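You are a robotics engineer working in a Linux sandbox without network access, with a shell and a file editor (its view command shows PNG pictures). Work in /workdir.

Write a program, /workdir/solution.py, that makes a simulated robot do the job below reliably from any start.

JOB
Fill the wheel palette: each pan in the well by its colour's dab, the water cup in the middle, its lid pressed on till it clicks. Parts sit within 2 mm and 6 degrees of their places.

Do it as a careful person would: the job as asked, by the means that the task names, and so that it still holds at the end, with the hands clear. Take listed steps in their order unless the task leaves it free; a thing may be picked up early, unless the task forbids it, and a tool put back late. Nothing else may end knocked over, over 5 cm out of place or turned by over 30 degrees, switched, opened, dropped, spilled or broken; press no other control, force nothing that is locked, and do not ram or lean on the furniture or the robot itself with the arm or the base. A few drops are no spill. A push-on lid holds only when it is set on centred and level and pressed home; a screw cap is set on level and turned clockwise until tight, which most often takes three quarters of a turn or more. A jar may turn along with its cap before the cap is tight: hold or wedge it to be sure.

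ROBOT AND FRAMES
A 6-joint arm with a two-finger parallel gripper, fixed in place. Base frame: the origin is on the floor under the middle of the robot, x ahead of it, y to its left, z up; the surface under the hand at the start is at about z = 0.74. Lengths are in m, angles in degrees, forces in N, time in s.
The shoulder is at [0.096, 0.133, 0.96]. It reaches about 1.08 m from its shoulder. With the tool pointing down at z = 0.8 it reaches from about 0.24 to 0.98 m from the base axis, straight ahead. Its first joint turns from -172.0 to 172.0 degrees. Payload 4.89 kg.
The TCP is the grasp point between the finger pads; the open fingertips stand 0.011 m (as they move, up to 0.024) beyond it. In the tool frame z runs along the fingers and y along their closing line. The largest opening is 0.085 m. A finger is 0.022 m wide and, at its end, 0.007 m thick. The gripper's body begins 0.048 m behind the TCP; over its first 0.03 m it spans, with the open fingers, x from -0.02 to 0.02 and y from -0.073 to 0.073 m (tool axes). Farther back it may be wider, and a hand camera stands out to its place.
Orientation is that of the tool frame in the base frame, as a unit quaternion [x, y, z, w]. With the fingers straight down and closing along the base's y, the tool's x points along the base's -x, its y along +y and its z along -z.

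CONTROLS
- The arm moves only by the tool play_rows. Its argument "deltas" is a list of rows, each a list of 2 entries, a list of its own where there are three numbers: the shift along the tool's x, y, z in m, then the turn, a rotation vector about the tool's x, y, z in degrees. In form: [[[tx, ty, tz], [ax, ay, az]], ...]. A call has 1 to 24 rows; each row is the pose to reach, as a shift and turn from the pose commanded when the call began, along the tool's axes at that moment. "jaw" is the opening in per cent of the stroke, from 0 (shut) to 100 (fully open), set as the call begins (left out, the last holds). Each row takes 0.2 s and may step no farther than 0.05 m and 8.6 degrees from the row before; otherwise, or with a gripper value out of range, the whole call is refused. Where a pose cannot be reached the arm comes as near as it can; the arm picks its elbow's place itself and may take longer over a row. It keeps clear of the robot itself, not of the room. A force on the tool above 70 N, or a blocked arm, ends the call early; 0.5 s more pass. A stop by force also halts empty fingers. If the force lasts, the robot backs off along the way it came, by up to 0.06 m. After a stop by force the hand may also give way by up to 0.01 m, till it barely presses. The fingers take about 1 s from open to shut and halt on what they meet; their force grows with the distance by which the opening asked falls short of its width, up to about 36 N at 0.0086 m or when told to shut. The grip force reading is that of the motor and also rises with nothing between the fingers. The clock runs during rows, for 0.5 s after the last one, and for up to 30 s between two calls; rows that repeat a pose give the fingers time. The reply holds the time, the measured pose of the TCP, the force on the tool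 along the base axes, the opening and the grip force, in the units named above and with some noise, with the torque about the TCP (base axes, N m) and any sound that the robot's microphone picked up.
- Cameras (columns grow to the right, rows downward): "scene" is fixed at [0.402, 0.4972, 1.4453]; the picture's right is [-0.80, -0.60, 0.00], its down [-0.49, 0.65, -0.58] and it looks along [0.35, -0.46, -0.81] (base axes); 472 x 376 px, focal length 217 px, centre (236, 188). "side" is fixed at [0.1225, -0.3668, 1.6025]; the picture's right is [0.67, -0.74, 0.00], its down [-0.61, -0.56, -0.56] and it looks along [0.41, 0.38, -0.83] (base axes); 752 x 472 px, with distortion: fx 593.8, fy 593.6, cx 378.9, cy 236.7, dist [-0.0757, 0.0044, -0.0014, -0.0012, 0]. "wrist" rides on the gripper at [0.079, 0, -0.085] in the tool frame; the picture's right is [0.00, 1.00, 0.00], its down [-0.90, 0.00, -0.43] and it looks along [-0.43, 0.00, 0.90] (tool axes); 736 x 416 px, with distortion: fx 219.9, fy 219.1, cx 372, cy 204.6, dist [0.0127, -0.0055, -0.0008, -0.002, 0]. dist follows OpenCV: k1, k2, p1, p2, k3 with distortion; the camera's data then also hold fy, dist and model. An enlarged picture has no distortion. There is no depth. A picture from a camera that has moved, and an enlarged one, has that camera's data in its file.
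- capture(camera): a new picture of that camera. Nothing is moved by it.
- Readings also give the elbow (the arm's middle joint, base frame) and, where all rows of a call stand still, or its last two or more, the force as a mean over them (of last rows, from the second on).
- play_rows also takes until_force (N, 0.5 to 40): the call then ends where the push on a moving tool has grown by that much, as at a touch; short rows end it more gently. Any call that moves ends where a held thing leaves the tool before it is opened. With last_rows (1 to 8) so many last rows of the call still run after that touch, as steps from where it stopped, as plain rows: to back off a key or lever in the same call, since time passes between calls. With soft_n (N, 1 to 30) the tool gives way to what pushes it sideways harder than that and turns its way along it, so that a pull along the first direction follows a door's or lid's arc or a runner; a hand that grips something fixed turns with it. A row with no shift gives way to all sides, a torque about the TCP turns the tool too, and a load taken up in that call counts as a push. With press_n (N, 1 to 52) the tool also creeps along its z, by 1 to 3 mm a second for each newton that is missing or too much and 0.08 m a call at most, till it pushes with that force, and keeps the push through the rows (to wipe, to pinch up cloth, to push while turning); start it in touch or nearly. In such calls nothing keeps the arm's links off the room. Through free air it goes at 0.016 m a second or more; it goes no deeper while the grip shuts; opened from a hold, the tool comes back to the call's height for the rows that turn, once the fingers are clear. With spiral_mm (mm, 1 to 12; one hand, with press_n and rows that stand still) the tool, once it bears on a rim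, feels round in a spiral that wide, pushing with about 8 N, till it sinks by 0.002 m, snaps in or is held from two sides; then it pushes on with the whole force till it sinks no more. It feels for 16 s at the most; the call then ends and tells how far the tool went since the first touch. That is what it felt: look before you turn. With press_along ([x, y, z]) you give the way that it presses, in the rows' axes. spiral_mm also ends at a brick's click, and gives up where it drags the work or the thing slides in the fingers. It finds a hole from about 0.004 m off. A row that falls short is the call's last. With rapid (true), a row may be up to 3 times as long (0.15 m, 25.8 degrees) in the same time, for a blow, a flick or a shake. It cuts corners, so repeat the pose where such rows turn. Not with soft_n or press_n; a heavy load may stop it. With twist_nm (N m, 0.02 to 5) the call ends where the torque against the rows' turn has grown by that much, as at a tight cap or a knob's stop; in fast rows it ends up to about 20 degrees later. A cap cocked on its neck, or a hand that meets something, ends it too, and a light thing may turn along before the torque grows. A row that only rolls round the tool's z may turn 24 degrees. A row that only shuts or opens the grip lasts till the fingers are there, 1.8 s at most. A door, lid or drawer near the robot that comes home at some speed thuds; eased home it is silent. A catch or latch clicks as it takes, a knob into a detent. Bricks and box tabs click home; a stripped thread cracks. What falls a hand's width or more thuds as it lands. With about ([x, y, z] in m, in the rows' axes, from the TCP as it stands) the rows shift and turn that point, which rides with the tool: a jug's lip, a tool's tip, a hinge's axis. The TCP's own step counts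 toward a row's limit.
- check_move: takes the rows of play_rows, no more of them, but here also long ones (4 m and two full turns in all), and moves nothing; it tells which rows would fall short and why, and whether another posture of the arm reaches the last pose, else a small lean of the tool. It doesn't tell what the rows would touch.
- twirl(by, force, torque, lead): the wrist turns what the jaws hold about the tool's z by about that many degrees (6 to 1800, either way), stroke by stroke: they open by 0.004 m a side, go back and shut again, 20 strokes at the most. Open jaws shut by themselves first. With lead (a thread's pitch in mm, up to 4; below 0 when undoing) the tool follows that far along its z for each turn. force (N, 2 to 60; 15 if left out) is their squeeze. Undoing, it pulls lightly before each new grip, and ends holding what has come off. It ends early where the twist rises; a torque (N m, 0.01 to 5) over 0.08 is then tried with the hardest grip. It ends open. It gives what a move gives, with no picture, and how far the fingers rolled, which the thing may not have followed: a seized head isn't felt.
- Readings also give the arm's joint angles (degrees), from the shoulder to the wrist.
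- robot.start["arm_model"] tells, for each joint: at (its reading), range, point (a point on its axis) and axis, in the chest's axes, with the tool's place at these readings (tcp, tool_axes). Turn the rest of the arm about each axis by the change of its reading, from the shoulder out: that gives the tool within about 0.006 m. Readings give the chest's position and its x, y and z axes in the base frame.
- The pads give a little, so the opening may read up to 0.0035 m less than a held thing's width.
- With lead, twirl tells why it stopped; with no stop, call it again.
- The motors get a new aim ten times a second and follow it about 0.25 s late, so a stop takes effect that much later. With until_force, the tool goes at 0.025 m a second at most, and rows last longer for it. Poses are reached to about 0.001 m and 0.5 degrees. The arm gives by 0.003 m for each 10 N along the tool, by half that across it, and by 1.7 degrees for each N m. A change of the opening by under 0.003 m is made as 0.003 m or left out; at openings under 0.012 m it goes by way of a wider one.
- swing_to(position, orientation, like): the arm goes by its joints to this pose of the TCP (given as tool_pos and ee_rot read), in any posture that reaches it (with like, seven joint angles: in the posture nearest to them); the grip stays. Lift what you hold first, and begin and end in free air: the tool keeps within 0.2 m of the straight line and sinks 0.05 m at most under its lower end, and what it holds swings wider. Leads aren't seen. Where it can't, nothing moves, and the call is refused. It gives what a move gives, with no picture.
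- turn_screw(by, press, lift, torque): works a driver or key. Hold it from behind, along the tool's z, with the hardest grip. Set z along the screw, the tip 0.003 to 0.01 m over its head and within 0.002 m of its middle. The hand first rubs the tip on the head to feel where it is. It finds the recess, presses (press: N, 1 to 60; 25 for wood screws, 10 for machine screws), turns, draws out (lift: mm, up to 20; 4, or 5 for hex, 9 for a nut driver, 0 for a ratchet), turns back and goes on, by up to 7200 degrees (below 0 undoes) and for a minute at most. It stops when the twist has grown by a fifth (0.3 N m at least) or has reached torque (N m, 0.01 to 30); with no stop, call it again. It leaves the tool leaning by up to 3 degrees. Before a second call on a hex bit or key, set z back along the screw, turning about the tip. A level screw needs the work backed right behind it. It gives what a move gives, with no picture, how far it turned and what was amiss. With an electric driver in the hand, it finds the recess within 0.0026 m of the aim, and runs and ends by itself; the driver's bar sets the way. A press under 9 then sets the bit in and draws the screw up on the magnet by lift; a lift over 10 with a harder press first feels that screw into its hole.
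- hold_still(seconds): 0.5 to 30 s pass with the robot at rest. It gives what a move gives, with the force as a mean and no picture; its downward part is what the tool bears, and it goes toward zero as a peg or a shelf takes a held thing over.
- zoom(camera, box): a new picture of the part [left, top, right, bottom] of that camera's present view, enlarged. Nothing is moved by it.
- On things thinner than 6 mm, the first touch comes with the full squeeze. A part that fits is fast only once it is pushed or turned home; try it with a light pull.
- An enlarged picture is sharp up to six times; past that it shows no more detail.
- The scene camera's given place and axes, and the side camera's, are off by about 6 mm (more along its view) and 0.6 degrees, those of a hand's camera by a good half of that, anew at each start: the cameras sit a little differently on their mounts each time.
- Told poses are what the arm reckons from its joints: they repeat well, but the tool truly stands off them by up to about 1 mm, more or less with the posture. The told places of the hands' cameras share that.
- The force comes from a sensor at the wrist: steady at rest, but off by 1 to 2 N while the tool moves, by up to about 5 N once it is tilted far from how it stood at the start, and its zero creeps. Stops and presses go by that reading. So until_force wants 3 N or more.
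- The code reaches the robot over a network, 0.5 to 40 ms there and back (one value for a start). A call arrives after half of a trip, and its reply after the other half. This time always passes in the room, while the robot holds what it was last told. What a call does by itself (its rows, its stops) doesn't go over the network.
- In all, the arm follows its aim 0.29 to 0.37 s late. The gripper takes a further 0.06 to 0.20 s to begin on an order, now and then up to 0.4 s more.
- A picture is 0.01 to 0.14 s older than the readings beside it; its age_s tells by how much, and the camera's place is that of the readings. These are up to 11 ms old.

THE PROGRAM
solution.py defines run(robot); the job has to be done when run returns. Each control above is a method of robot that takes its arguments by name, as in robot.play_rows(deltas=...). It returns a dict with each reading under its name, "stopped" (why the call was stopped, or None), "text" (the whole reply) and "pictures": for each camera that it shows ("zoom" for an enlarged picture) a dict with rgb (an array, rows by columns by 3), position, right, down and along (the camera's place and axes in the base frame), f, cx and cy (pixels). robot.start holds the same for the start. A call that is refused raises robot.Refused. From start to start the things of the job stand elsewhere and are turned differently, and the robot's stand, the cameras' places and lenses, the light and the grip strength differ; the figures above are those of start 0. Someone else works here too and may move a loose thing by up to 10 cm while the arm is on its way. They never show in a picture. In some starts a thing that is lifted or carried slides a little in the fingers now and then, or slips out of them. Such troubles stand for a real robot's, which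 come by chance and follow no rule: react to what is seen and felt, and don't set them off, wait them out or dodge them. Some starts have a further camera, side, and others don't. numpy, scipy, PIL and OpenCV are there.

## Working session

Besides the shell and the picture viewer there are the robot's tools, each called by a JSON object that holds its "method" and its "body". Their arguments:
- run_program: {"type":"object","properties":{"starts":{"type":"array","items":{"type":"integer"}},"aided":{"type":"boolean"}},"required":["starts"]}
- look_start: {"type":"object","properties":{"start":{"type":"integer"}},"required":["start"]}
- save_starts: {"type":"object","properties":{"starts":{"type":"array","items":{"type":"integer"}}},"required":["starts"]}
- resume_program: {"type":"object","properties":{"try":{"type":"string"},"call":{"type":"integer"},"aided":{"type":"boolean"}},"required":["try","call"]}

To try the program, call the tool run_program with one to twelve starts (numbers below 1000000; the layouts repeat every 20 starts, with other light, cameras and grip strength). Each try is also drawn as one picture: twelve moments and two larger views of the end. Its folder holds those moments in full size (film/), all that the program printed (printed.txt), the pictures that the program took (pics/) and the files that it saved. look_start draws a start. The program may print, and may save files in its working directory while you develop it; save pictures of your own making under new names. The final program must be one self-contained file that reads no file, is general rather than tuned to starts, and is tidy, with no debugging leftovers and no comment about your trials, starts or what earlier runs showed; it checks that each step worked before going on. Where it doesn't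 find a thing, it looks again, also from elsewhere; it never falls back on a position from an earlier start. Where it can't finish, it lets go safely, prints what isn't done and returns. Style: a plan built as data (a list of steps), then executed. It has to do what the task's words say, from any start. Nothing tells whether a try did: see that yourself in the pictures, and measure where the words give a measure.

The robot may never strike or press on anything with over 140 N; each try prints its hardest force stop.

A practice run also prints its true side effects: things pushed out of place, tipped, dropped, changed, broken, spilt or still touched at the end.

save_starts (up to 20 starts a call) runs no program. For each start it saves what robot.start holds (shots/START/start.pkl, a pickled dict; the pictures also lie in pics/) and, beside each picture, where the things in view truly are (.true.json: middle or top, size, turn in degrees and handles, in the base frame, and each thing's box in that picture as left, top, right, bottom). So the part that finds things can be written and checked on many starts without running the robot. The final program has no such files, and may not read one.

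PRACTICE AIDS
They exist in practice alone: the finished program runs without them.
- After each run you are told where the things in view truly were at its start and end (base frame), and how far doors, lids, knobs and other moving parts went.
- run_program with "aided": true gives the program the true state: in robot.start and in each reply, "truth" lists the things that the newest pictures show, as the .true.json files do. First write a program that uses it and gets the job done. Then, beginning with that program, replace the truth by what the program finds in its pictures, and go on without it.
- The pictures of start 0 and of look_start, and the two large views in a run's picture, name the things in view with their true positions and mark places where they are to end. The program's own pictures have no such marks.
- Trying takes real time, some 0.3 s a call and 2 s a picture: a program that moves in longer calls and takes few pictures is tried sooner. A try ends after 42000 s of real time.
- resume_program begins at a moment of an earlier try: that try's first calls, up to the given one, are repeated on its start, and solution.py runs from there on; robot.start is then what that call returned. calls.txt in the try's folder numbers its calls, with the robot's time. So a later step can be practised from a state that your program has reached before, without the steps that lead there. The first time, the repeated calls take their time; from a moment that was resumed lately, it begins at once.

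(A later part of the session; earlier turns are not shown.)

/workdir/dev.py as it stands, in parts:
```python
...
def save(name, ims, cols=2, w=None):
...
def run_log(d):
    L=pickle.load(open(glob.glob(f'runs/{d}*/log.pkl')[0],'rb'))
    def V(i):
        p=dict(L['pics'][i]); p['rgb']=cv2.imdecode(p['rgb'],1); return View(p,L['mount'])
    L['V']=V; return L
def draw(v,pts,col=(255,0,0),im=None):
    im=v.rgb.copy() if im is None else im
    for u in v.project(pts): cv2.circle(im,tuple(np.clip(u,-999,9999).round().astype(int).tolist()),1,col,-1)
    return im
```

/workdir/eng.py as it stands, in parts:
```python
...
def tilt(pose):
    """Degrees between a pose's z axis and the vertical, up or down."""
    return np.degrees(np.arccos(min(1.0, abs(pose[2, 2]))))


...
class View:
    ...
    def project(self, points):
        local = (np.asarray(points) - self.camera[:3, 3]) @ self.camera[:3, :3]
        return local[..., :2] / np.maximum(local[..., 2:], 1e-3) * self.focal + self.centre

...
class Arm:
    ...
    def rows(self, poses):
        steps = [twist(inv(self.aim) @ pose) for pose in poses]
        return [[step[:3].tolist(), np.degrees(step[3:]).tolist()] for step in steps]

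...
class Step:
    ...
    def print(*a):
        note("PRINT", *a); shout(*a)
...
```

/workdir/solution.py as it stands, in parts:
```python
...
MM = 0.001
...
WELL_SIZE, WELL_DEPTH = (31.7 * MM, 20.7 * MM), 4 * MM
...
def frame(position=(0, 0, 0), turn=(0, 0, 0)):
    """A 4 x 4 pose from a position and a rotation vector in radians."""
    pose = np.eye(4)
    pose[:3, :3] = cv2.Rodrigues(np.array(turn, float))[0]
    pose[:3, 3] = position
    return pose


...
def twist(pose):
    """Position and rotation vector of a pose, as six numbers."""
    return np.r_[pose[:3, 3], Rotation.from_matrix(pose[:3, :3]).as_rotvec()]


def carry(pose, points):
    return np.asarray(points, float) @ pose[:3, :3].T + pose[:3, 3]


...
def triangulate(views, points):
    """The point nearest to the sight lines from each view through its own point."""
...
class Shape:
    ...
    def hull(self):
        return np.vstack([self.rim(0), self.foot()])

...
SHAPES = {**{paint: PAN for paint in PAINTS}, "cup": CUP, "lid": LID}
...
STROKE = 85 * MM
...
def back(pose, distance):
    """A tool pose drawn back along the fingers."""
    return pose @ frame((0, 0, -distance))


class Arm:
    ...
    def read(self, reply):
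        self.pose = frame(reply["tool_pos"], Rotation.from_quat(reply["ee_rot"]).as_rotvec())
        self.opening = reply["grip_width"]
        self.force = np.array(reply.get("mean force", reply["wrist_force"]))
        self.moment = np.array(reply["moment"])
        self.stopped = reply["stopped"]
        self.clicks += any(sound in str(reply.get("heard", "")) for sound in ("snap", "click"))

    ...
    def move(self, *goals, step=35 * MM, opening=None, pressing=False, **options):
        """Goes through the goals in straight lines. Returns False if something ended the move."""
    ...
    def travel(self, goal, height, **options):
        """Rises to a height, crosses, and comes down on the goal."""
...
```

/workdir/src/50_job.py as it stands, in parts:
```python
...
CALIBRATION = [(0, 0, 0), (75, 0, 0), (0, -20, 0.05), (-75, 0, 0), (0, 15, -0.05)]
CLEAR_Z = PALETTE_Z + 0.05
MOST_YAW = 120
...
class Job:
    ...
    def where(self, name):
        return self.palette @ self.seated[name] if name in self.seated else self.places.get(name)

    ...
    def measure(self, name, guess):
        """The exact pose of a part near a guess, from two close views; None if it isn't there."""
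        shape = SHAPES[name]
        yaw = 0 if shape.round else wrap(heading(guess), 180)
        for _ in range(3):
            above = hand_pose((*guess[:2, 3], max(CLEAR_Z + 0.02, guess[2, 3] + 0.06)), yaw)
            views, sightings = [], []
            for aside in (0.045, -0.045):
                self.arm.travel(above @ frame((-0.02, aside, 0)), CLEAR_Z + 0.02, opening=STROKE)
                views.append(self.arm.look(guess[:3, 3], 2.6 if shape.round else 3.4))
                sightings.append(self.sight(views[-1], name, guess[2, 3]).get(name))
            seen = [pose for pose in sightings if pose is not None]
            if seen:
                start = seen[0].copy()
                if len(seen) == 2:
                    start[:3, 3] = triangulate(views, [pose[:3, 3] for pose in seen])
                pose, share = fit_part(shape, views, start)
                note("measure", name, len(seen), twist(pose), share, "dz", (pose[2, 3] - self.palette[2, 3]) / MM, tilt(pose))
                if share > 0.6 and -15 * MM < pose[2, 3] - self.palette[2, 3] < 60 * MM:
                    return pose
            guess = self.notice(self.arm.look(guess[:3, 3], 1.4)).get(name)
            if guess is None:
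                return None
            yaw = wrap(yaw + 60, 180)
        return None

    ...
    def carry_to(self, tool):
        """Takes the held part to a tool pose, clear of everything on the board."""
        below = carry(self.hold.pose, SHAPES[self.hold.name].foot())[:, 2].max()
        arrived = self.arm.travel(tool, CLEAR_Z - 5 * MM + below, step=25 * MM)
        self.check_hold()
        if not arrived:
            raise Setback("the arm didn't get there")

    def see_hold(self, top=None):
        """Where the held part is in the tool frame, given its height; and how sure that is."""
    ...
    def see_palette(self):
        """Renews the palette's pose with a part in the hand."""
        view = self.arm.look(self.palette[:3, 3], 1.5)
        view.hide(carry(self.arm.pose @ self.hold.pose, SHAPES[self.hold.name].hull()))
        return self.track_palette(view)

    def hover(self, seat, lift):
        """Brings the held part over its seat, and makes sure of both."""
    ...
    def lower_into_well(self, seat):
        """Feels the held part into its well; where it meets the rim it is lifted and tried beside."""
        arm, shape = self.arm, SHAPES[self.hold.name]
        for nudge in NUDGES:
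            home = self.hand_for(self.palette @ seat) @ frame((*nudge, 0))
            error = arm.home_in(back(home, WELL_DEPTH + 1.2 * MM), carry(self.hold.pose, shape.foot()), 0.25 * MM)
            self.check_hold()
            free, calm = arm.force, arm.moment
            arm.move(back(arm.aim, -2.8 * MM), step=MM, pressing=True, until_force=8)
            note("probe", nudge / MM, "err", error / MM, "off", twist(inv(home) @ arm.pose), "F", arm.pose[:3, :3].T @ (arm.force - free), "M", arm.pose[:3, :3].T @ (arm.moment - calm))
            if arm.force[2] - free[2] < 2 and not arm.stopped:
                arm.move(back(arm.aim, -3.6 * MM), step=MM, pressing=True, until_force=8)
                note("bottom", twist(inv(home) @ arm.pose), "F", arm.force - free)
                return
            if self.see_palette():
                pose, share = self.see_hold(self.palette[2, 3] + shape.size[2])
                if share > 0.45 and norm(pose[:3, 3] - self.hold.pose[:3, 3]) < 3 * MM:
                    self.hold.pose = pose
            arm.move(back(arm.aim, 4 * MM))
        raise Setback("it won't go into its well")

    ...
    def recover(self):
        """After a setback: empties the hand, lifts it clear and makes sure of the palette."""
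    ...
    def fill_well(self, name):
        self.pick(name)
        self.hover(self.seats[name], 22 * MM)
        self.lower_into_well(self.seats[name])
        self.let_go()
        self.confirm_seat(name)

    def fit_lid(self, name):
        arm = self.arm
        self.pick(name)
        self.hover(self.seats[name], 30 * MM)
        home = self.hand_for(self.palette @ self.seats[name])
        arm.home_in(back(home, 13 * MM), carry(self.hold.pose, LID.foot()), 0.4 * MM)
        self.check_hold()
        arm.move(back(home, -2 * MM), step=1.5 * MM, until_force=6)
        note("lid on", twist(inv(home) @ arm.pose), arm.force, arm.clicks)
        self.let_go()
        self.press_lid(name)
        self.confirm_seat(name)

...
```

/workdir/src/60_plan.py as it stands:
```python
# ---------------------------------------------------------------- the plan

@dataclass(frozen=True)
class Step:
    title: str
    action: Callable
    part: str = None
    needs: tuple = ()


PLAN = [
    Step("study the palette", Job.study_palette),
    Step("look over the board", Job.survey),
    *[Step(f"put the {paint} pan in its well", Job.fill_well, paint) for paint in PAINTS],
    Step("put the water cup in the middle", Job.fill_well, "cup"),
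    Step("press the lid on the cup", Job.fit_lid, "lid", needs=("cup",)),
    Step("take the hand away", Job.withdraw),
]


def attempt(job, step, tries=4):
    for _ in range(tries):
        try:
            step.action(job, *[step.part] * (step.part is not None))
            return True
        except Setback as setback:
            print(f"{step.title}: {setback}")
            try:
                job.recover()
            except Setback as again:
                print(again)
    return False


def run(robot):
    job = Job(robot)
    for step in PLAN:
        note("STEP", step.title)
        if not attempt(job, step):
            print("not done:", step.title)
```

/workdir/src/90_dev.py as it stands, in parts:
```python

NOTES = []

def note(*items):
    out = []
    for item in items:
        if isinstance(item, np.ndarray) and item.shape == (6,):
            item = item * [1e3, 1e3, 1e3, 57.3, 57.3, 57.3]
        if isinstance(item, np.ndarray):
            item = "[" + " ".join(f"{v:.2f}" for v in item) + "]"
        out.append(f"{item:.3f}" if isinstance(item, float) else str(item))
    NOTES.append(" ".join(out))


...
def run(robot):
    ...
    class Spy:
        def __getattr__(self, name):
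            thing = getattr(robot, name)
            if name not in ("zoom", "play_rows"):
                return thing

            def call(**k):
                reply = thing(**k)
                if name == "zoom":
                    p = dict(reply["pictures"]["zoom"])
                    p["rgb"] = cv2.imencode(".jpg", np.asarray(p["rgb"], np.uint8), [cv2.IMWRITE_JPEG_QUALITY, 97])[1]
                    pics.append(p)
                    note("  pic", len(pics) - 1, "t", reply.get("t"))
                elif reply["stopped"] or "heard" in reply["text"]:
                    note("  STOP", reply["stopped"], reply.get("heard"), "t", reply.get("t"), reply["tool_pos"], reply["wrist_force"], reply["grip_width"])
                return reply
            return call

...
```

View /workdir/v/a.png

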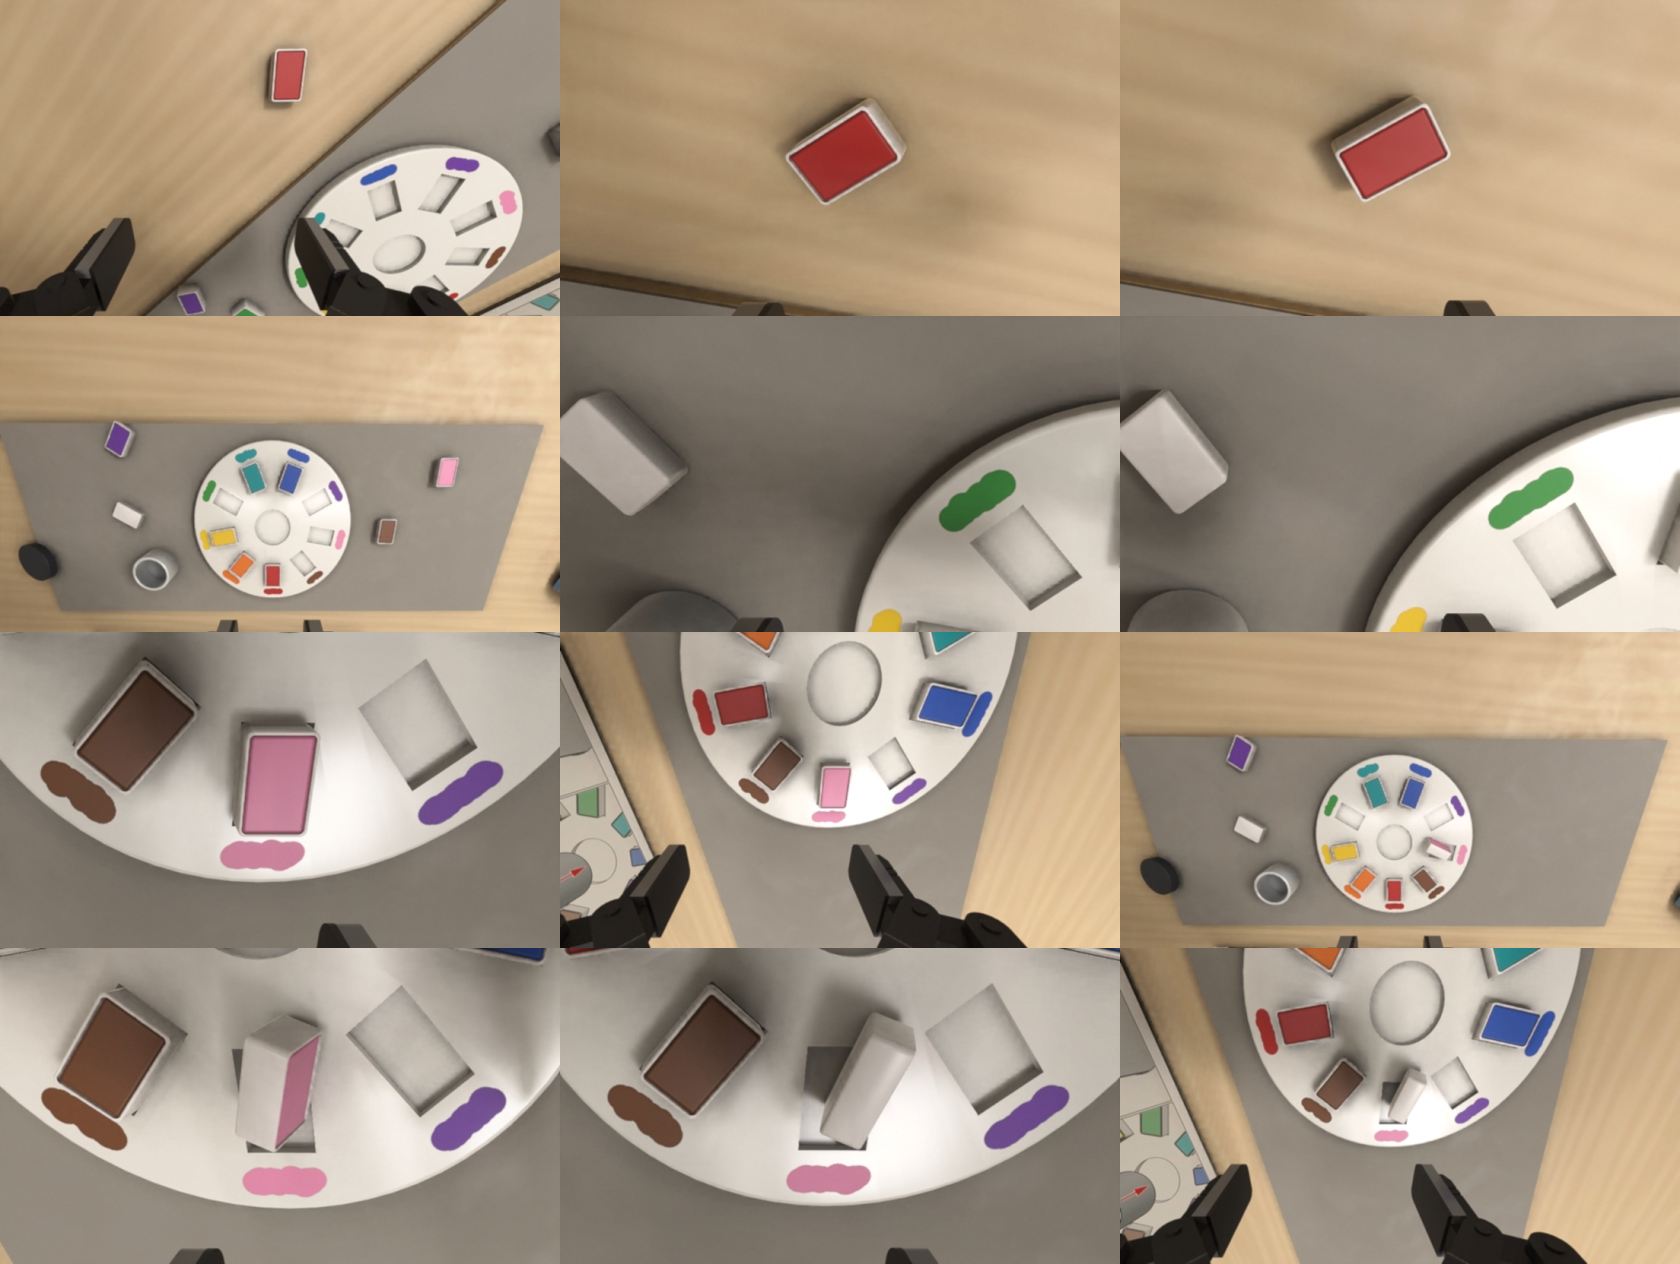

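```bash
cd /workdir; python3 - <<'EOF'
s=open('src/50_job.py').read()
s=s.replace('''            for aside in (0.045, -0.045):
                self.arm.travel(above @ frame((-0.02, aside, 0)), CLEAR_Z + 0.02, opening=STROKE)''','''            for shift in CLOSE_VIEWS:
                self.arm.travel(above @ frame(shift), CLEAR_Z + 0.02, opening=STROKE)''')
s=s.replace('''                if len(seen) == 2:
                    start[:3, 3] = triangulate(views, [pose[:3, 3] for pose in seen])''','''                if len(seen) > 1:
                    start[:3, 3] = triangulate([view for view, pose in zip(views, sightings) if pose is not None],
                                               [pose[:3, 3] for pose in seen])''')
s=s.replace('''CLEAR_Z =''','''CLOSE_VIEWS = [(-0.1, 0, 0), (-0.02, 0.05, 0), (-0.02, -0.05, 0)]
CLEAR_Z =''')
a=s.index("            free, calm = arm.force"); b=s.index("            if self.see_palette():\n                pose, share = self.see_hold(self.palette")
s=s[:a]+'''            arm.move(back(arm.aim, -WELL_DEPTH - 3.2 * MM), step=MM, pressing=True, until_force=4)
            note("probe", nudge / MM, "err", error / MM, "off", twist(inv(home) @ arm.pose), "F", arm.force)
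            if arm.pose[2, 3] - home[2, 3] < 2.4 * MM:
                return
'''+s[b:]
s=s.replace('''        arrived = self.arm.travel(tool, CLEAR_Z - 5 * MM + below, step=25 * MM)''','''        way = np.linspace(self.arm.pose[:2, 3], tool[:2, 3], 30)
        tops = [carry(self.where(name), SHAPES[name].hull())[:, 2].max() for name in SHAPES
                if self.where(name) is not None and norm(way - self.where(name)[:2, 3], axis=1).min() < 0.09]
        arrived = self.arm.travel(tool, max(tops + [self.palette[2, 3] + 8 * MM]) + 9 * MM + below, step=25 * MM)''')
s=s.replace("self.hover(self.seats[name], 22 * MM)","self.hover(self.seats[name], 16 * MM)").replace("self.hover(self.seats[name], 30 * MM)","self.hover(self.seats[name], 20 * MM)")
open('src/50_job.py','w').write(s)
s=open('src/60_plan.py').read()
s=s.replace('''            try:
                job.recover()''','''            if "in sight" in str(setback): return False
            try:
                job.recover()''')
open('src/60_plan.py','w').write(s)
s=open('src/90_dev.py').read()
s=s.replace('''note("  pic", len(pics) - 1, "t", reply.get("t"))''','''note("  pic", len(pics) - 1)''').replace('''note("  STOP", reply["stopped"],''','''note("  STOP", str(reply["stopped"])[:50],''')
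s=s.replace('''                reply = thing(**k)
''','''                reply = thing(**k)
                CALLS[0] += 1
''').replace('''if name not in ("zoom", "play_rows"):''','''if name not in ("zoom", "play_rows", "check_move", "swing_to", "hold_still"):''').replace('NOTES = []','NOTES, CALLS = [], [0]').replace('''NOTES.append(" ".join(out))''','''NOTES.append(" ".join(out) + f"  #{CALLS[0]}")''')
open('src/90_dev.py','w').write(s)
EOF
cat src/*.py > solution.py
```

```text
(no output)
```

{"method": "run_program", "body": {"starts": [1,2,3,4,5,6,7,8]}}

```text
start 1: the program ran to its end; ended at 504 s after 399 calls; force stops 0; side effects: none; picture: runs/010_start1/film.png
truly, at the start (base frame, m): red watercolour pan middle [0.444, 0.015, 0.746], turned 28.0 degrees; orange watercolour pan middle [0.606, -0.283, 0.754], turned 24.0 degrees; yellow watercolour pan middle [0.625, 0.308, 0.754], turned -87.0 degrees; green watercolour pan middle [0.535, -0.132, 0.754], turned -112.0 degrees; teal watercolour pan middle [0.644, 0.231, 0.754], turned 8.0 degrees; blue watercolour pan middle [0.517, 0.315, 0.751], turned -174.0 degrees; purple watercolour pan middle [0.574, -0.179, 0.754], turned -5.0 degrees; pink watercolour pan middle [0.508, 0.223, 0.746], turned -66.0 degrees; brown watercolour pan middle [0.644, 0.171, 0.754], turned -1.0 degrees; water cup middle [0.714, -0.146, 0.768], turned 178.0 degrees; cup lid middle [0.691, -0.259, 0.754], turned 31.0 degrees; wheel palette middle [0.639, 0.026, 0.754], turned -90.0 degrees; palette project board middle [0.644, 0.026, 0.744], turned -90.0 degrees; palette leaflet middle [0.902, 0.079, 0.873], turned -85.0 degrees
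truly, at the end (base frame, m): red watercolour pan middle [0.701, 0.026, 0.762], turned 0.0 degrees; orange watercolour pan middle [0.687, -0.013, 0.762], turned -40.0 degrees; yellow watercolour pan middle [0.65, -0.035, 0.762], turned -80.0 degrees; green watercolour pan middle [0.608, -0.027, 0.762], turned -120.0 degrees; teal watercolour pan middle [0.581, 0.005, 0.762], turned 20.0 degrees; blue watercolour pan middle [0.58, 0.048, 0.762], turned 160.0 degrees; purple watercolour pan middle [0.608, 0.08, 0.762], turned -60.0 degrees; pink watercolour pan middle [0.65, 0.087, 0.762], turned -100.0 degrees; brown watercolour pan middle [0.686, 0.066, 0.762], turned 40.0 degrees; water cup middle [0.64, 0.027, 0.776], turned 179.0 degrees; cup lid middle [0.64, 0.027, 0.792], turned 30.0 degrees; wheel palette middle [0.639, 0.026, 0.754], turned -90.0 degrees; palette project board middle [0.644, 0.026, 0.744], turned -90.0 degrees; palette leaflet middle [0.902, 0.079, 0.873], turned -85.0 degrees
put the yellow pan in its well: it has been moved
put the brown pan in its well: it doesn't sit in its place

start 2: the program ran to its end; ended at 787 s after 610 calls; force stops 0; side effects: none; picture: runs/010_start2/film.png
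truly, at the start (base frame, m): red watercolour pan middle [0.564, 0.135, 0.754], turned 115.0 degrees; orange watercolour pan middle [0.534, -0.254, 0.754], turned 177.0 degrees; yellow watercolour pan middle [0.661, 0.252, 0.754], turned 22.0 degrees; green watercolour pan middle [0.513, -0.066, 0.751], turned 177.0 degrees; teal watercolour pan middle [0.653, 0.2, 0.754], turned -6.0 degrees; blue watercolour pan middle [0.587, 0.297, 0.751], turned 41.0 degrees; purple watercolour pan middle [0.601, -0.218, 0.754], turned 33.0 degrees; pink watercolour pan middle [0.574, 0.219, 0.754], turned 18.0 degrees; brown watercolour pan middle [0.727, 0.11, 0.754], turned -22.0 degrees; water cup middle [0.674, -0.184, 0.768], turned -90.0 degrees; cup lid middle [0.685, -0.264, 0.754], turned -132.0 degrees; painting cloth middle [0.661, 0.457, 0.76], its own corners [[0.643, 0.454, 0.741], [0.602, 0.376, 0.747], [0.706, 0.427, 0.741], [0.755, 0.563, 0.758]], 29% lying open; wheel palette middle [0.639, -0.024, 0.754], turned -90.0 degrees
truly, at the end (base frame, m): red watercolour pan middle [0.701, -0.023, 0.762], turned -180.0 degrees; orange watercolour pan middle [0.686, -0.064, 0.762], turned 140.0 degrees; yellow watercolour pan middle [0.65, -0.085, 0.762], turned -80.0 degrees; green watercolour pan middle [0.608, -0.078, 0.762], turned -120.0 degrees; teal watercolour pan middle [0.581, -0.045, 0.762], turned 20.0 degrees; blue watercolour pan middle [0.581, -0.003, 0.762], turned -20.0 degrees; purple watercolour pan middle [0.608, 0.03, 0.762], turned -60.0 degrees; pink watercolour pan middle [0.65, 0.038, 0.762], turned 80.0 degrees; brown watercolour pan middle [0.687, 0.016, 0.762], turned 40.0 degrees; water cup middle [0.64, -0.024, 0.776], turned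 -90.0 degrees; cup lid middle [0.64, -0.024, 0.792], turned -131.0 degrees; wheel palette middle [0.639, -0.024, 0.754], turned -90.0 degrees; palette project board middle [0.644, -0.024, 0.744], turned -90.0 degrees; palette leaflet middle [0.906, -0.073, 0.873], turned -91.0 degrees
put the teal pan in its well: it doesn't sit in its place
put the brown pan in its well: it doesn't sit in its place
put the pink pan in its well: it doesn't sit in its place
put the pink pan in its well: it doesn't sit in its place
put the pink pan in its well: it has been moved
put the pink pan in its well: it doesn't sit in its place
not done: put the pink pan in its well

start 3: the program ran to its end; ended at 1600 s after 1358 calls; force stops 0; side effects: none; picture: runs/010_start3/film.png
truly, at the start (base frame, m): red watercolour pan middle [0.566, 0.122, 0.754], turned -127.0 degrees; orange watercolour pan middle [0.531, -0.27, 0.754], turned -42.0 degrees; yellow watercolour pan middle [0.648, 0.271, 0.754], turned -4.0 degrees; green watercolour pan middle [0.583, -0.161, 0.754], turned 171.0 degrees; teal watercolour pan middle [0.718, 0.176, 0.754], turned -44.0 degrees; blue watercolour pan middle [0.562, 0.263, 0.754], turned -67.0 degrees; purple watercolour pan middle [0.577, -0.244, 0.754], turned -104.0 degrees; pink watercolour pan middle [0.533, 0.179, 0.754], turned -23.0 degrees; brown watercolour pan middle [0.637, 0.139, 0.754], turned -58.0 degrees; water cup middle [0.752, -0.223, 0.768], turned 130.0 degrees; cup lid middle [0.734, -0.347, 0.751], turned 96.0 degrees; painting cloth middle [0.661, 0.457, 0.76], its own corners [[0.643, 0.454, 0.741], [0.602, 0.376, 0.747], [0.706, 0.427, 0.741], [0.756, 0.563, 0.758]], 29% lying open
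truly, at the end (base frame, m): red watercolour pan middle [0.7, -0.024, 0.762], turned 0.0 degrees; orange watercolour pan middle [0.686, -0.064, 0.762], turned -40.0 degrees; yellow watercolour pan middle [0.65, -0.085, 0.762], turned -80.0 degrees; green watercolour pan middle [0.608, -0.078, 0.762], turned -120.0 degrees; teal watercolour pan middle [0.581, -0.046, 0.762], turned 20.0 degrees; blue watercolour pan middle [0.58, -0.003, 0.762], turned -20.0 degrees; purple watercolour pan middle [0.608, 0.03, 0.762], turned 120.0 degrees; pink watercolour pan middle [0.65, 0.037, 0.762], turned 80.0 degrees; brown watercolour pan middle [0.686, 0.015, 0.762], turned 40.0 degrees; water cup middle [0.752, -0.223, 0.768], turned 130.0 degrees; cup lid middle [0.734, -0.347, 0.751], turned 96.0 degrees; wheel palette middle [0.639, -0.024, 0.754], turned -90.0 degrees; palette project board middle [0.644, -0.024, 0.744], turned -90.0 degrees; palette leaflet middle [0.91, -0.074, 0.873], turned -89.0 degrees
put the yellow pan in its well: it isn't at its place
put the red pan in its well: it isn't at its place
put the red pan in its well: it doesn't sit in its place
put the red pan in its well: it isn't at its place
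put the red pan in its well: it doesn't sit in its place
not done: put the red pan in its well
put the blue pan in its well: it isn't at its place
put the brown pan in its well: it isn't at its place
put the brown pan in its well: the fingers met something
put the brown pan in its well: it isn't at its place
put the water cup in the middle: it isn't in sight
not done: put the water cup in the middle
press the lid on the cup: it isn't in sight
not done: press the lid on the cup

start 4: the program ran to its end; ended at 1581 s after 1333 calls; force stops 0; side effects: none; picture: runs/010_start4/film.png
truly, at the start (base frame, m): red watercolour pan middle [0.676, 0.161, 0.754], turned -88.0 degrees; orange watercolour pan middle [0.764, -0.308, 0.754], turned 106.0 degrees; yellow watercolour pan middle [0.864, 0.278, 0.754], turned 5.0 degrees; green watercolour pan middle [0.696, -0.173, 0.754], turned -139.0 degrees; teal watercolour pan middle [0.846, 0.199, 0.754], turned -69.0 degrees; blue watercolour pan middle [0.724, 0.241, 0.754], turned 9.0 degrees; purple watercolour pan middle [0.724, -0.229, 0.754], turned -5.0 degrees; pink watercolour pan middle [0.693, 0.201, 0.754], turned 1.0 degrees; brown watercolour pan middle [0.856, 0.149, 0.754], turned 138.0 degrees; water cup middle [0.857, -0.18, 0.768], turned 134.0 degrees; cup lid middle [0.891, -0.26, 0.754], turned 40.0 degrees
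truly, at the end (base frame, m): red watercolour pan middle [0.851, -0.024, 0.762], turned 0.0 degrees; orange watercolour pan middle [0.837, -0.064, 0.762], turned 140.0 degrees; yellow watercolour pan middle [0.8, -0.085, 0.762], turned -79.0 degrees; green watercolour pan middle [0.759, -0.078, 0.762], turned -120.0 degrees; teal watercolour pan middle [0.731, -0.046, 0.762], turned 20.0 degrees; blue watercolour pan middle [0.731, -0.003, 0.762], turned -20.0 degrees; purple watercolour pan middle [0.758, 0.03, 0.762], turned -59.0 degrees; pink watercolour pan middle [0.8, 0.037, 0.762], turned 80.0 degrees; brown watercolour pan middle [0.837, 0.016, 0.762], turned -140.0 degrees; water cup middle [0.857, -0.18, 0.768], turned 134.0 degrees; cup lid middle [0.789, -0.024, 0.766], turned 72.0 degrees; wheel palette middle [0.789, -0.024, 0.754], turned -90.0 degrees; palette project board middle [0.794, -0.024, 0.744], turned -90.0 degrees; palette leaflet middle [1.033, 0.048, 0.873], turned -92.0 degrees
put the yellow pan in its well: it isn't at its place
put the red pan in its well: it doesn't sit in its place
put the red pan in its well: it isn't at its place
put the red pan in its well: it isn't at its place
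put the red pan in its well: it doesn't sit in its place
not done: put the red pan in its well
put the blue pan in its well: it isn't at its place
put the brown pan in its well: it isn't at its place
put the brown pan in its well: it isn't at its place
put the brown pan in its well: it isn't at its place
put the brown pan in its well: it isn't at its place
not done: put the brown pan in its well
put the water cup in the middle: it isn't in sight
not done: put the water cup in the middle
press the lid on the cup: it doesn't sit in its place

start 5: the program ran to its end; ended at 500 s after 392 calls; force stops 0; side effects: none; picture: runs/010_start5/film.png
truly, at the start (base frame, m): red watercolour pan middle [0.674, 0.071, 0.754], turned -6.0 degrees; orange watercolour pan middle [0.704, -0.339, 0.754], turned -5.0 degrees; yellow watercolour pan middle [0.812, 0.213, 0.754], turned -175.0 degrees; green watercolour pan middle [0.674, -0.219, 0.754], turned 9.0 degrees; teal watercolour pan middle [0.822, 0.118, 0.754], turned -132.0 degrees; blue watercolour pan middle [0.648, 0.206, 0.754], turned 146.0 degrees; purple watercolour pan middle [0.674, -0.279, 0.754], turned -5.0 degrees; pink watercolour pan middle [0.697, 0.144, 0.754], turned -152.0 degrees; brown watercolour pan middle [0.813, 0.065, 0.754], turned -144.0 degrees; water cup middle [0.728, -0.259, 0.768], turned 6.0 degrees; cup lid middle [0.796, -0.374, 0.754], turned 154.0 degrees; wheel palette middle [0.739, -0.074, 0.754], turned -90.0 degrees; palette project board middle [0.744, -0.074, 0.744], turned -90.0 degrees
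truly, at the end (base frame, m): red watercolour pan middle [0.801, -0.074, 0.762], turned 0.0 degrees; orange watercolour pan middle [0.787, -0.114, 0.762], turned -39.0 degrees; yellow watercolour pan middle [0.75, -0.135, 0.762], turned 100.0 degrees; green watercolour pan middle [0.708, -0.127, 0.762], turned 60.0 degrees; teal watercolour pan middle [0.681, -0.095, 0.762], turned -160.0 degrees; blue watercolour pan middle [0.681, -0.053, 0.762], turned 160.0 degrees; purple watercolour pan middle [0.708, -0.02, 0.762], turned -60.0 degrees; pink watercolour pan middle [0.75, -0.012, 0.762], turned -100.0 degrees; brown watercolour pan middle [0.787, -0.034, 0.762], turned -140.0 degrees; water cup middle [0.74, -0.074, 0.776], turned 6.0 degrees; cup lid middle [0.74, -0.074, 0.792], turned 154.0 degrees; wheel palette middle [0.739, -0.074, 0.754], turned -90.0 degrees; palette project board middle [0.744, -0.074, 0.744], turned -90.0 degrees; palette leaflet middle [0.996, -0.141, 0.873], turned -93.0 degrees
put the pink pan in its well: it doesn't sit in its place

start 6: the program ran to its end; ended at 499 s after 378 calls; force stops 0; side effects: none; picture: runs/010_start6/film.png
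truly, at the start (base frame, m): red watercolour pan middle [0.595, 0.261, 0.746], turned 154.0 degrees; orange watercolour pan middle [0.711, -0.196, 0.746], turned 174.0 degrees; yellow watercolour pan middle [0.744, 0.391, 0.754], turned 2.0 degrees; green watercolour pan middle [0.645, -0.075, 0.754], turned 130.0 degrees; teal watercolour pan middle [0.753, 0.343, 0.754], turned -154.0 degrees; blue watercolour pan middle [0.61, 0.335, 0.75], turned -48.0 degrees; purple watercolour pan middle [0.711, -0.137, 0.754], turned 108.0 degrees; pink watercolour pan middle [0.674, 0.331, 0.754], turned 2.0 degrees; brown watercolour pan middle [0.744, 0.271, 0.754], turned -1.0 degrees; water cup middle [0.804, -0.031, 0.768], turned -176.0 degrees; cup lid middle [0.855, -0.181, 0.751], turned -97.0 degrees; wheel palette middle [0.739, 0.126, 0.754], turned -90.0 degrees; palette project board middle [0.744, 0.126, 0.744], turned -90.0 degrees
truly, at the end (base frame, m): red watercolour pan middle [0.801, 0.126, 0.762], turned -180.0 degrees; orange watercolour pan middle [0.787, 0.086, 0.762], turned 140.0 degrees; yellow watercolour pan middle [0.75, 0.065, 0.762], turned -80.0 degrees; green watercolour pan middle [0.708, 0.072, 0.762], turned -120.0 degrees; teal watercolour pan middle [0.681, 0.105, 0.762], turned -160.0 degrees; blue watercolour pan middle [0.68, 0.147, 0.762], turned -20.0 degrees; purple watercolour pan middle [0.708, 0.18, 0.762], turned 120.0 degrees; pink watercolour pan middle [0.75, 0.187, 0.762], turned 80.0 degrees; brown watercolour pan middle [0.787, 0.166, 0.762], turned 40.0 degrees; water cup middle [0.74, 0.126, 0.776], turned -176.0 degrees; cup lid middle [0.74, 0.126, 0.792], turned -71.0 degrees; wheel palette middle [0.739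, 0.126, 0.754], turned -90.0 degrees; palette project board middle [0.744, 0.126, 0.744], turned -90.0 degrees; palette leaflet middle [0.993, 0.219, 0.873], turned -89.0 degrees
put the yellow pan in its well: it has been moved

start 7: the program ran to its end; ended at 1020 s after 782 calls; force stops 0; side effects: none; picture: runs/010_start7/film.png
truly, at the start (base frame, m): red watercolour pan middle [0.575, 0.198, 0.754], turned -2.0 degrees; orange watercolour pan middle [0.545, -0.28, 0.754], turned 86.0 degrees; yellow watercolour pan middle [0.699, 0.341, 0.752], turned 64.0 degrees; green watercolour pan middle [0.574, -0.119, 0.754], turned 9.0 degrees; teal watercolour pan middle [0.661, 0.242, 0.754], turned 93.0 degrees; blue watercolour pan middle [0.623, 0.312, 0.754], turned -17.0 degrees; purple watercolour pan middle [0.542, -0.177, 0.754], turned 30.0 degrees; pink watercolour pan middle [0.574, 0.231, 0.754], turned 2.0 degrees; brown watercolour pan middle [0.752, 0.19, 0.754], turned -105.0 degrees; water cup middle [0.701, -0.125, 0.768], turned 9.0 degrees; cup lid middle [0.677, -0.272, 0.754], turned 63.0 degrees; painting cloth middle [0.661, 0.507, 0.76], its own corners [[0.643, 0.504, 0.741], [0.602, 0.426, 0.747], [0.706, 0.477, 0.741], [0.756, 0.613, 0.758]], 29% lying open
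truly, at the end (base frame, m): red watercolour pan middle [0.701, 0.025, 0.762], turned -180.0 degrees; orange watercolour pan middle [0.687, -0.015, 0.762], turned -40.0 degrees; yellow watercolour pan middle [0.651, -0.037, 0.762], turned -80.0 degrees; green watercolour pan middle [0.608, -0.029, 0.762], turned 60.0 degrees; teal watercolour pan middle [0.581, 0.004, 0.762], turned -160.0 degrees; blue watercolour pan middle [0.581, 0.046, 0.762], turned -20.0 degrees; purple watercolour pan middle [0.609, 0.078, 0.762], turned -60.0 degrees; pink watercolour pan middle [0.651, 0.086, 0.762], turned 80.0 degrees; brown watercolour pan middle [0.687, 0.065, 0.762], turned -140.0 degrees; water cup middle [0.64, 0.025, 0.776], turned 9.0 degrees; cup lid middle [0.64, 0.025, 0.792], turned 63.0 degrees; wheel palette middle [0.64, 0.025, 0.754], turned -90.0 degrees; palette project board middle [0.644, 0.026, 0.744], turned -90.0 degrees; palette leaflet middle [0.895, -0.039, 0.873], turned -92.0 degrees
put the blue pan in its well: it isn't at its place
put the teal pan in its well: it doesn't sit in its place
put the green pan in its well: it doesn't sit in its place
put the green pan in its well: it isn't between the fingers
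put the green pan in its well: it doesn't sit in its place
put the green pan in its well: it doesn't sit in its place
not done: put the green pan in its well
put the brown pan in its well: it won't go into its well
put the brown pan in its well: it isn't at its place
put the brown pan in its well: it isn't between the fingers
put the brown pan in its well: it isn't between the fingers
not done: put the brown pan in its well

start 8: the program ran to its end; ended at 1515 s after 1276 calls; force stops 0; side effects: none; picture: runs/010_start8/film.png
truly, at the start (base frame, m): red watercolour pan middle [0.635, 0.282, 0.754], turned 117.0 degrees; orange watercolour pan middle [0.661, -0.157, 0.754], turned 176.0 degrees; yellow watercolour pan middle [0.721, 0.441, 0.752], turned 108.0 degrees; green watercolour pan middle [0.674, -0.019, 0.754], turned 9.0 degrees; teal watercolour pan middle [0.793, 0.32, 0.754], turned 136.0 degrees; blue watercolour pan middle [0.611, 0.369, 0.751], turned 16.0 degrees; purple watercolour pan middle [0.674, -0.079, 0.754], turned -5.0 degrees; pink watercolour pan middle [0.674, 0.331, 0.754], turned 2.0 degrees; brown watercolour pan middle [0.744, 0.271, 0.754], turned -1.0 degrees; water cup middle [0.742, -0.054, 0.768], turned 45.0 degrees; cup lid middle [0.748, -0.177, 0.754], turned 38.0 degrees
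truly, at the end (base frame, m): red watercolour pan middle [0.801, 0.126, 0.762], turned 180.0 degrees; orange watercolour pan middle [0.787, 0.086, 0.762], turned 140.0 degrees; yellow watercolour pan middle [0.75, 0.065, 0.762], turned -80.0 degrees; green watercolour pan middle [0.708, 0.073, 0.762], turned 59.0 degrees; teal watercolour pan middle [0.681, 0.105, 0.764], turned -160.0 degrees; blue watercolour pan middle [0.681, 0.147, 0.762], turned 160.0 degrees; purple watercolour pan middle [0.708, 0.18, 0.762], turned -60.0 degrees; pink watercolour pan middle [0.75, 0.187, 0.762], turned 80.0 degrees; brown watercolour pan middle [0.786, 0.166, 0.762], turned 39.0 degrees; water cup middle [0.742, -0.054, 0.768], turned 45.0 degrees; cup lid middle [0.748, -0.177, 0.754], turned 38.0 degrees; wheel palette middle [0.739, 0.126, 0.754], turned -90.0 degrees; palette project board middle [0.744, 0.126, 0.744], turned -90.0 degrees; palette leaflet middle [0.989, 0.117, 0.873], turned -89.0 degrees
put the yellow pan in its well: it isn't at its place
put the blue pan in its well: it isn't at its place
put the teal pan in its well: it has been moved
put the teal pan in its well: it doesn't sit in its place
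put the teal pan in its well: it isn't at its place
put the teal pan in its well: it doesn't sit in its place
not done: put the teal pan in its well
put the pink pan in its well: it doesn't sit in its place
put the pink pan in its well: it doesn't sit in its place
put the pink pan in its well: it doesn't sit in its place
put the pink pan in its well: it doesn't sit in its place
not done: put the pink pan in its well
put the purple pan in its well: it isn't at its place
put the water cup in the middle: it isn't in sight
not done: put the water cup in the middle
press the lid on the cup: it isn't in sight
not done: press the lid on the cup
```

```bash
cd /workdir; grep -h "left the tool" runs/010_*/notes.txt | cut -c1-200 | wc -l; grep "left the tool" runs/010_*/notes.txt | cut -c6-200
```

```text
0
```

```bash
cd /workdir; grep -h "measure cup\|measure lid" runs/010_start[348]/notes.txt | cut -c1-110 | head -24; grep -h -B4 "between the fingers" runs/010_start7/notes.txt | grep -v pic| cut -c1-130; grep -c "^probe" runs/010_*/notes.txt | tr '\n' ' '; grep -c "^held" runs/010_*/notes.txt | cut -d: -f2| tr '\n' ' '
```

```text
measure cup 3 [752.06 -222.64 786.55 0.07 -0.74 -0.00] 0.433 dz 27.889 0.747  #1111
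measure cup 3 [751.20 -223.21 786.61 0.41 -1.73 -0.00] 0.461 dz 27.943 1.778  #1118
measure cup 3 [752.88 -223.14 786.75 -0.47 -0.35 -0.00] 0.444 dz 28.081 0.583  #1125
measure cup 3 [751.54 -223.41 787.34 0.34 0.37 -0.00] 0.444 dz 28.675 0.506  #1136
measure cup 3 [752.03 -223.50 786.47 -0.37 0.04 -0.00] 0.300 dz 27.807 0.375  #1143
measure cup 3 [752.56 -223.09 786.66 -0.00 -0.41 -0.00] 0.422 dz 27.996 0.414  #1150
measure cup 3 [751.87 -222.78 786.53 0.71 -0.65 -0.00] 0.467 dz 27.864 0.962  #1161
measure cup 3 [751.64 -223.25 786.56 0.02 -0.12 0.00] 0.250 dz 27.896 0.126  #1168
measure cup 3 [752.70 -223.31 786.40 0.36 -0.21 0.00] 0.433 dz 27.732 0.419  #1175
measure cup 3 [751.97 -223.01 786.58 0.03 -0.66 -0.00] 0.444 dz 27.919 0.657  #1184
measure cup 3 [751.38 -223.31 787.08 0.22 -0.22 0.00] 0.311 dz 28.414 0.313  #1191
measure cup 3 [752.19 -223.25 787.12 0.85 0.24 -0.00] 0.333 dz 28.454 0.881  #1198
measure cup 3 [751.46 -223.40 787.63 0.36 1.54 0.00] 0.428 dz 28.963 1.585  #1207
measure cup 3 [751.32 -223.33 786.63 0.67 -0.82 -0.00] 0.444 dz 27.966 1.062  #1214
measure cup 3 [752.53 -223.24 786.60 -0.24 -0.25 -0.00] 0.472 dz 27.935 0.345  #1221
measure lid 3 [733.02 -349.32 755.49 15.82 -4.87 0.00] 0.367 dz -3.175 16.551  #1236
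measure lid 3 [733.51 -346.98 756.68 3.02 -0.94 -0.00] 0.461 dz -1.985 3.164  #1243
measure lid 3 [735.22 -348.66 756.13 13.52 3.72 0.00] 0.465 dz -2.534 14.024  #1250
measure lid 3 [733.04 -349.56 755.22 17.60 -5.48 0.00] 0.472 dz -3.441 18.429  #1262
measure lid 3 [733.65 -347.13 756.64 3.64 -0.76 -0.00] 0.478 dz -2.026 3.717  #1269
measure lid 3 [735.14 -348.46 755.92 10.93 2.63 0.00] 0.446 dz -2.749 11.246  #1276
measure lid 3 [732.87 -349.66 755.88 16.46 -8.49 -0.00] 0.494 dz -2.784 18.519  #1288
measure lid 3 [733.47 -347.14 756.70 3.35 -1.66 -0.00] 0.450 dz -1.970 3.739  #1295
measure lid 3 [735.40 -348.63 755.94 12.65 4.46 0.00] 0.446 dz -2.721 13.415  #1302
grip green 7.138 60.507 0.020 0.007  #320
confirm [-0.09 0.69 -0.00 0.00 0.00 -0.46] 0.642  #322
held 0.010 [-0.28 -1.83 3.92 0.07 0.03 0.09]  #325
PRINT put the green pan in its well: it isn't between the fingers  #327
--
grip brown 7.921 41.148 0.020 0.007  #588
confirm [-0.51 0.24 -0.00 -0.00 0.00 0.43] 0.679  #590
held 0.011 [0.67 -1.63 3.54 0.37 0.07 -0.26]  #593
PRINT put the brown pan in its well: it isn't between the fingers  #595
--
grip brown 6.385 41.376 0.020 0.007  #606
confirm [-0.16 0.87 -0.00 0.00 0.00 0.22] 0.642  #608
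held 0.011 [0.76 -1.45 3.66 0.41 -0.13 -0.32]  #611
PRINT put the brown pan in its well: it isn't between the fingers  #613
runs/010_start1/notes.txt:11 runs/010_start2/notes.txt:24 runs/010_start3/notes.txt:19 runs/010_start4/notes.txt:17 runs/010_start5/notes.txt:11 runs/010_start6/notes.txt:10 runs/010_start7/notes.txt:26 runs/010_start8/notes.txt:18 12 15 16 19 12 11 19 17 
```

```bash
cd /workdir; cat > sets.py <<'EOF'
# collects measured view sets from logs: (run, name, pic indices, logged pose, on palette?)
from dev import *
import re
def sets(pattern):
    for f in sorted(glob.glob(f'runs/{pattern}/notes.txt')):
        lines=open(f).read().split('\n'); pics=[]
        for l in lines:
            if l.startswith('  pic'): pics.append(int(l.split()[1]))
            if l.startswith('measure'):
                m=re.match(r'measure (\w+) (\d) \[(.*?)\] ([\d.]+)',l); x=np.array(m[3].split(),float)
                yield f.split('/')[1],m[1],pics[-3:],frame(x[:3]/1e3,x[3:]/57.3),float(m[4])
EOF
python3 - <<'EOF'
import sys; sys.path.insert(0,'/workdir')
from sets import *
ims=[]
S=list(sets('010_*'))
print(len(S))
def pick(run,name,k):
    r,n,P,pose,sh=[s for s in S if s[0]==run and s[1]==name][k]; L=run_log(run)
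    for i in P:
        v=L['V'](i); rows=SHAPES[n].outline(carry(inv(pose),v.camera[:3,3])); im=draw(v,carry(pose,rows[:,:3]))
        c=v.project(pose[:3,3]).astype(int); c=np.clip(c,[100,90],[636,326])
        ims.append(cv2.resize(im[c[1]-90:c[1]+90,c[0]-100:c[0]+100],None,fx=1.4,fy=1.4))
    print(run,name,sh,tilt(pose))
pick('010_start3','cup',0); pick('010_start8','cup',0); pick('010_start4','red',1); pick('010_start8','pink',1);pick('010_start4','brown',1); pick('010_start3','yellow',1)
save('a',ims,6)
EOF
```

```text
543
010_start3 cup 0.433 0.7432486886323043
010_start8 cup 0.433 0.2729267771120189
010_start4 red 0.555 0.33238734809684506
010_start8 pink 0.545 0.5812011220414666
010_start4 brown 0.667 0.12406949595545433
010_start3 yellow 0.667 0.3576080018549275
```

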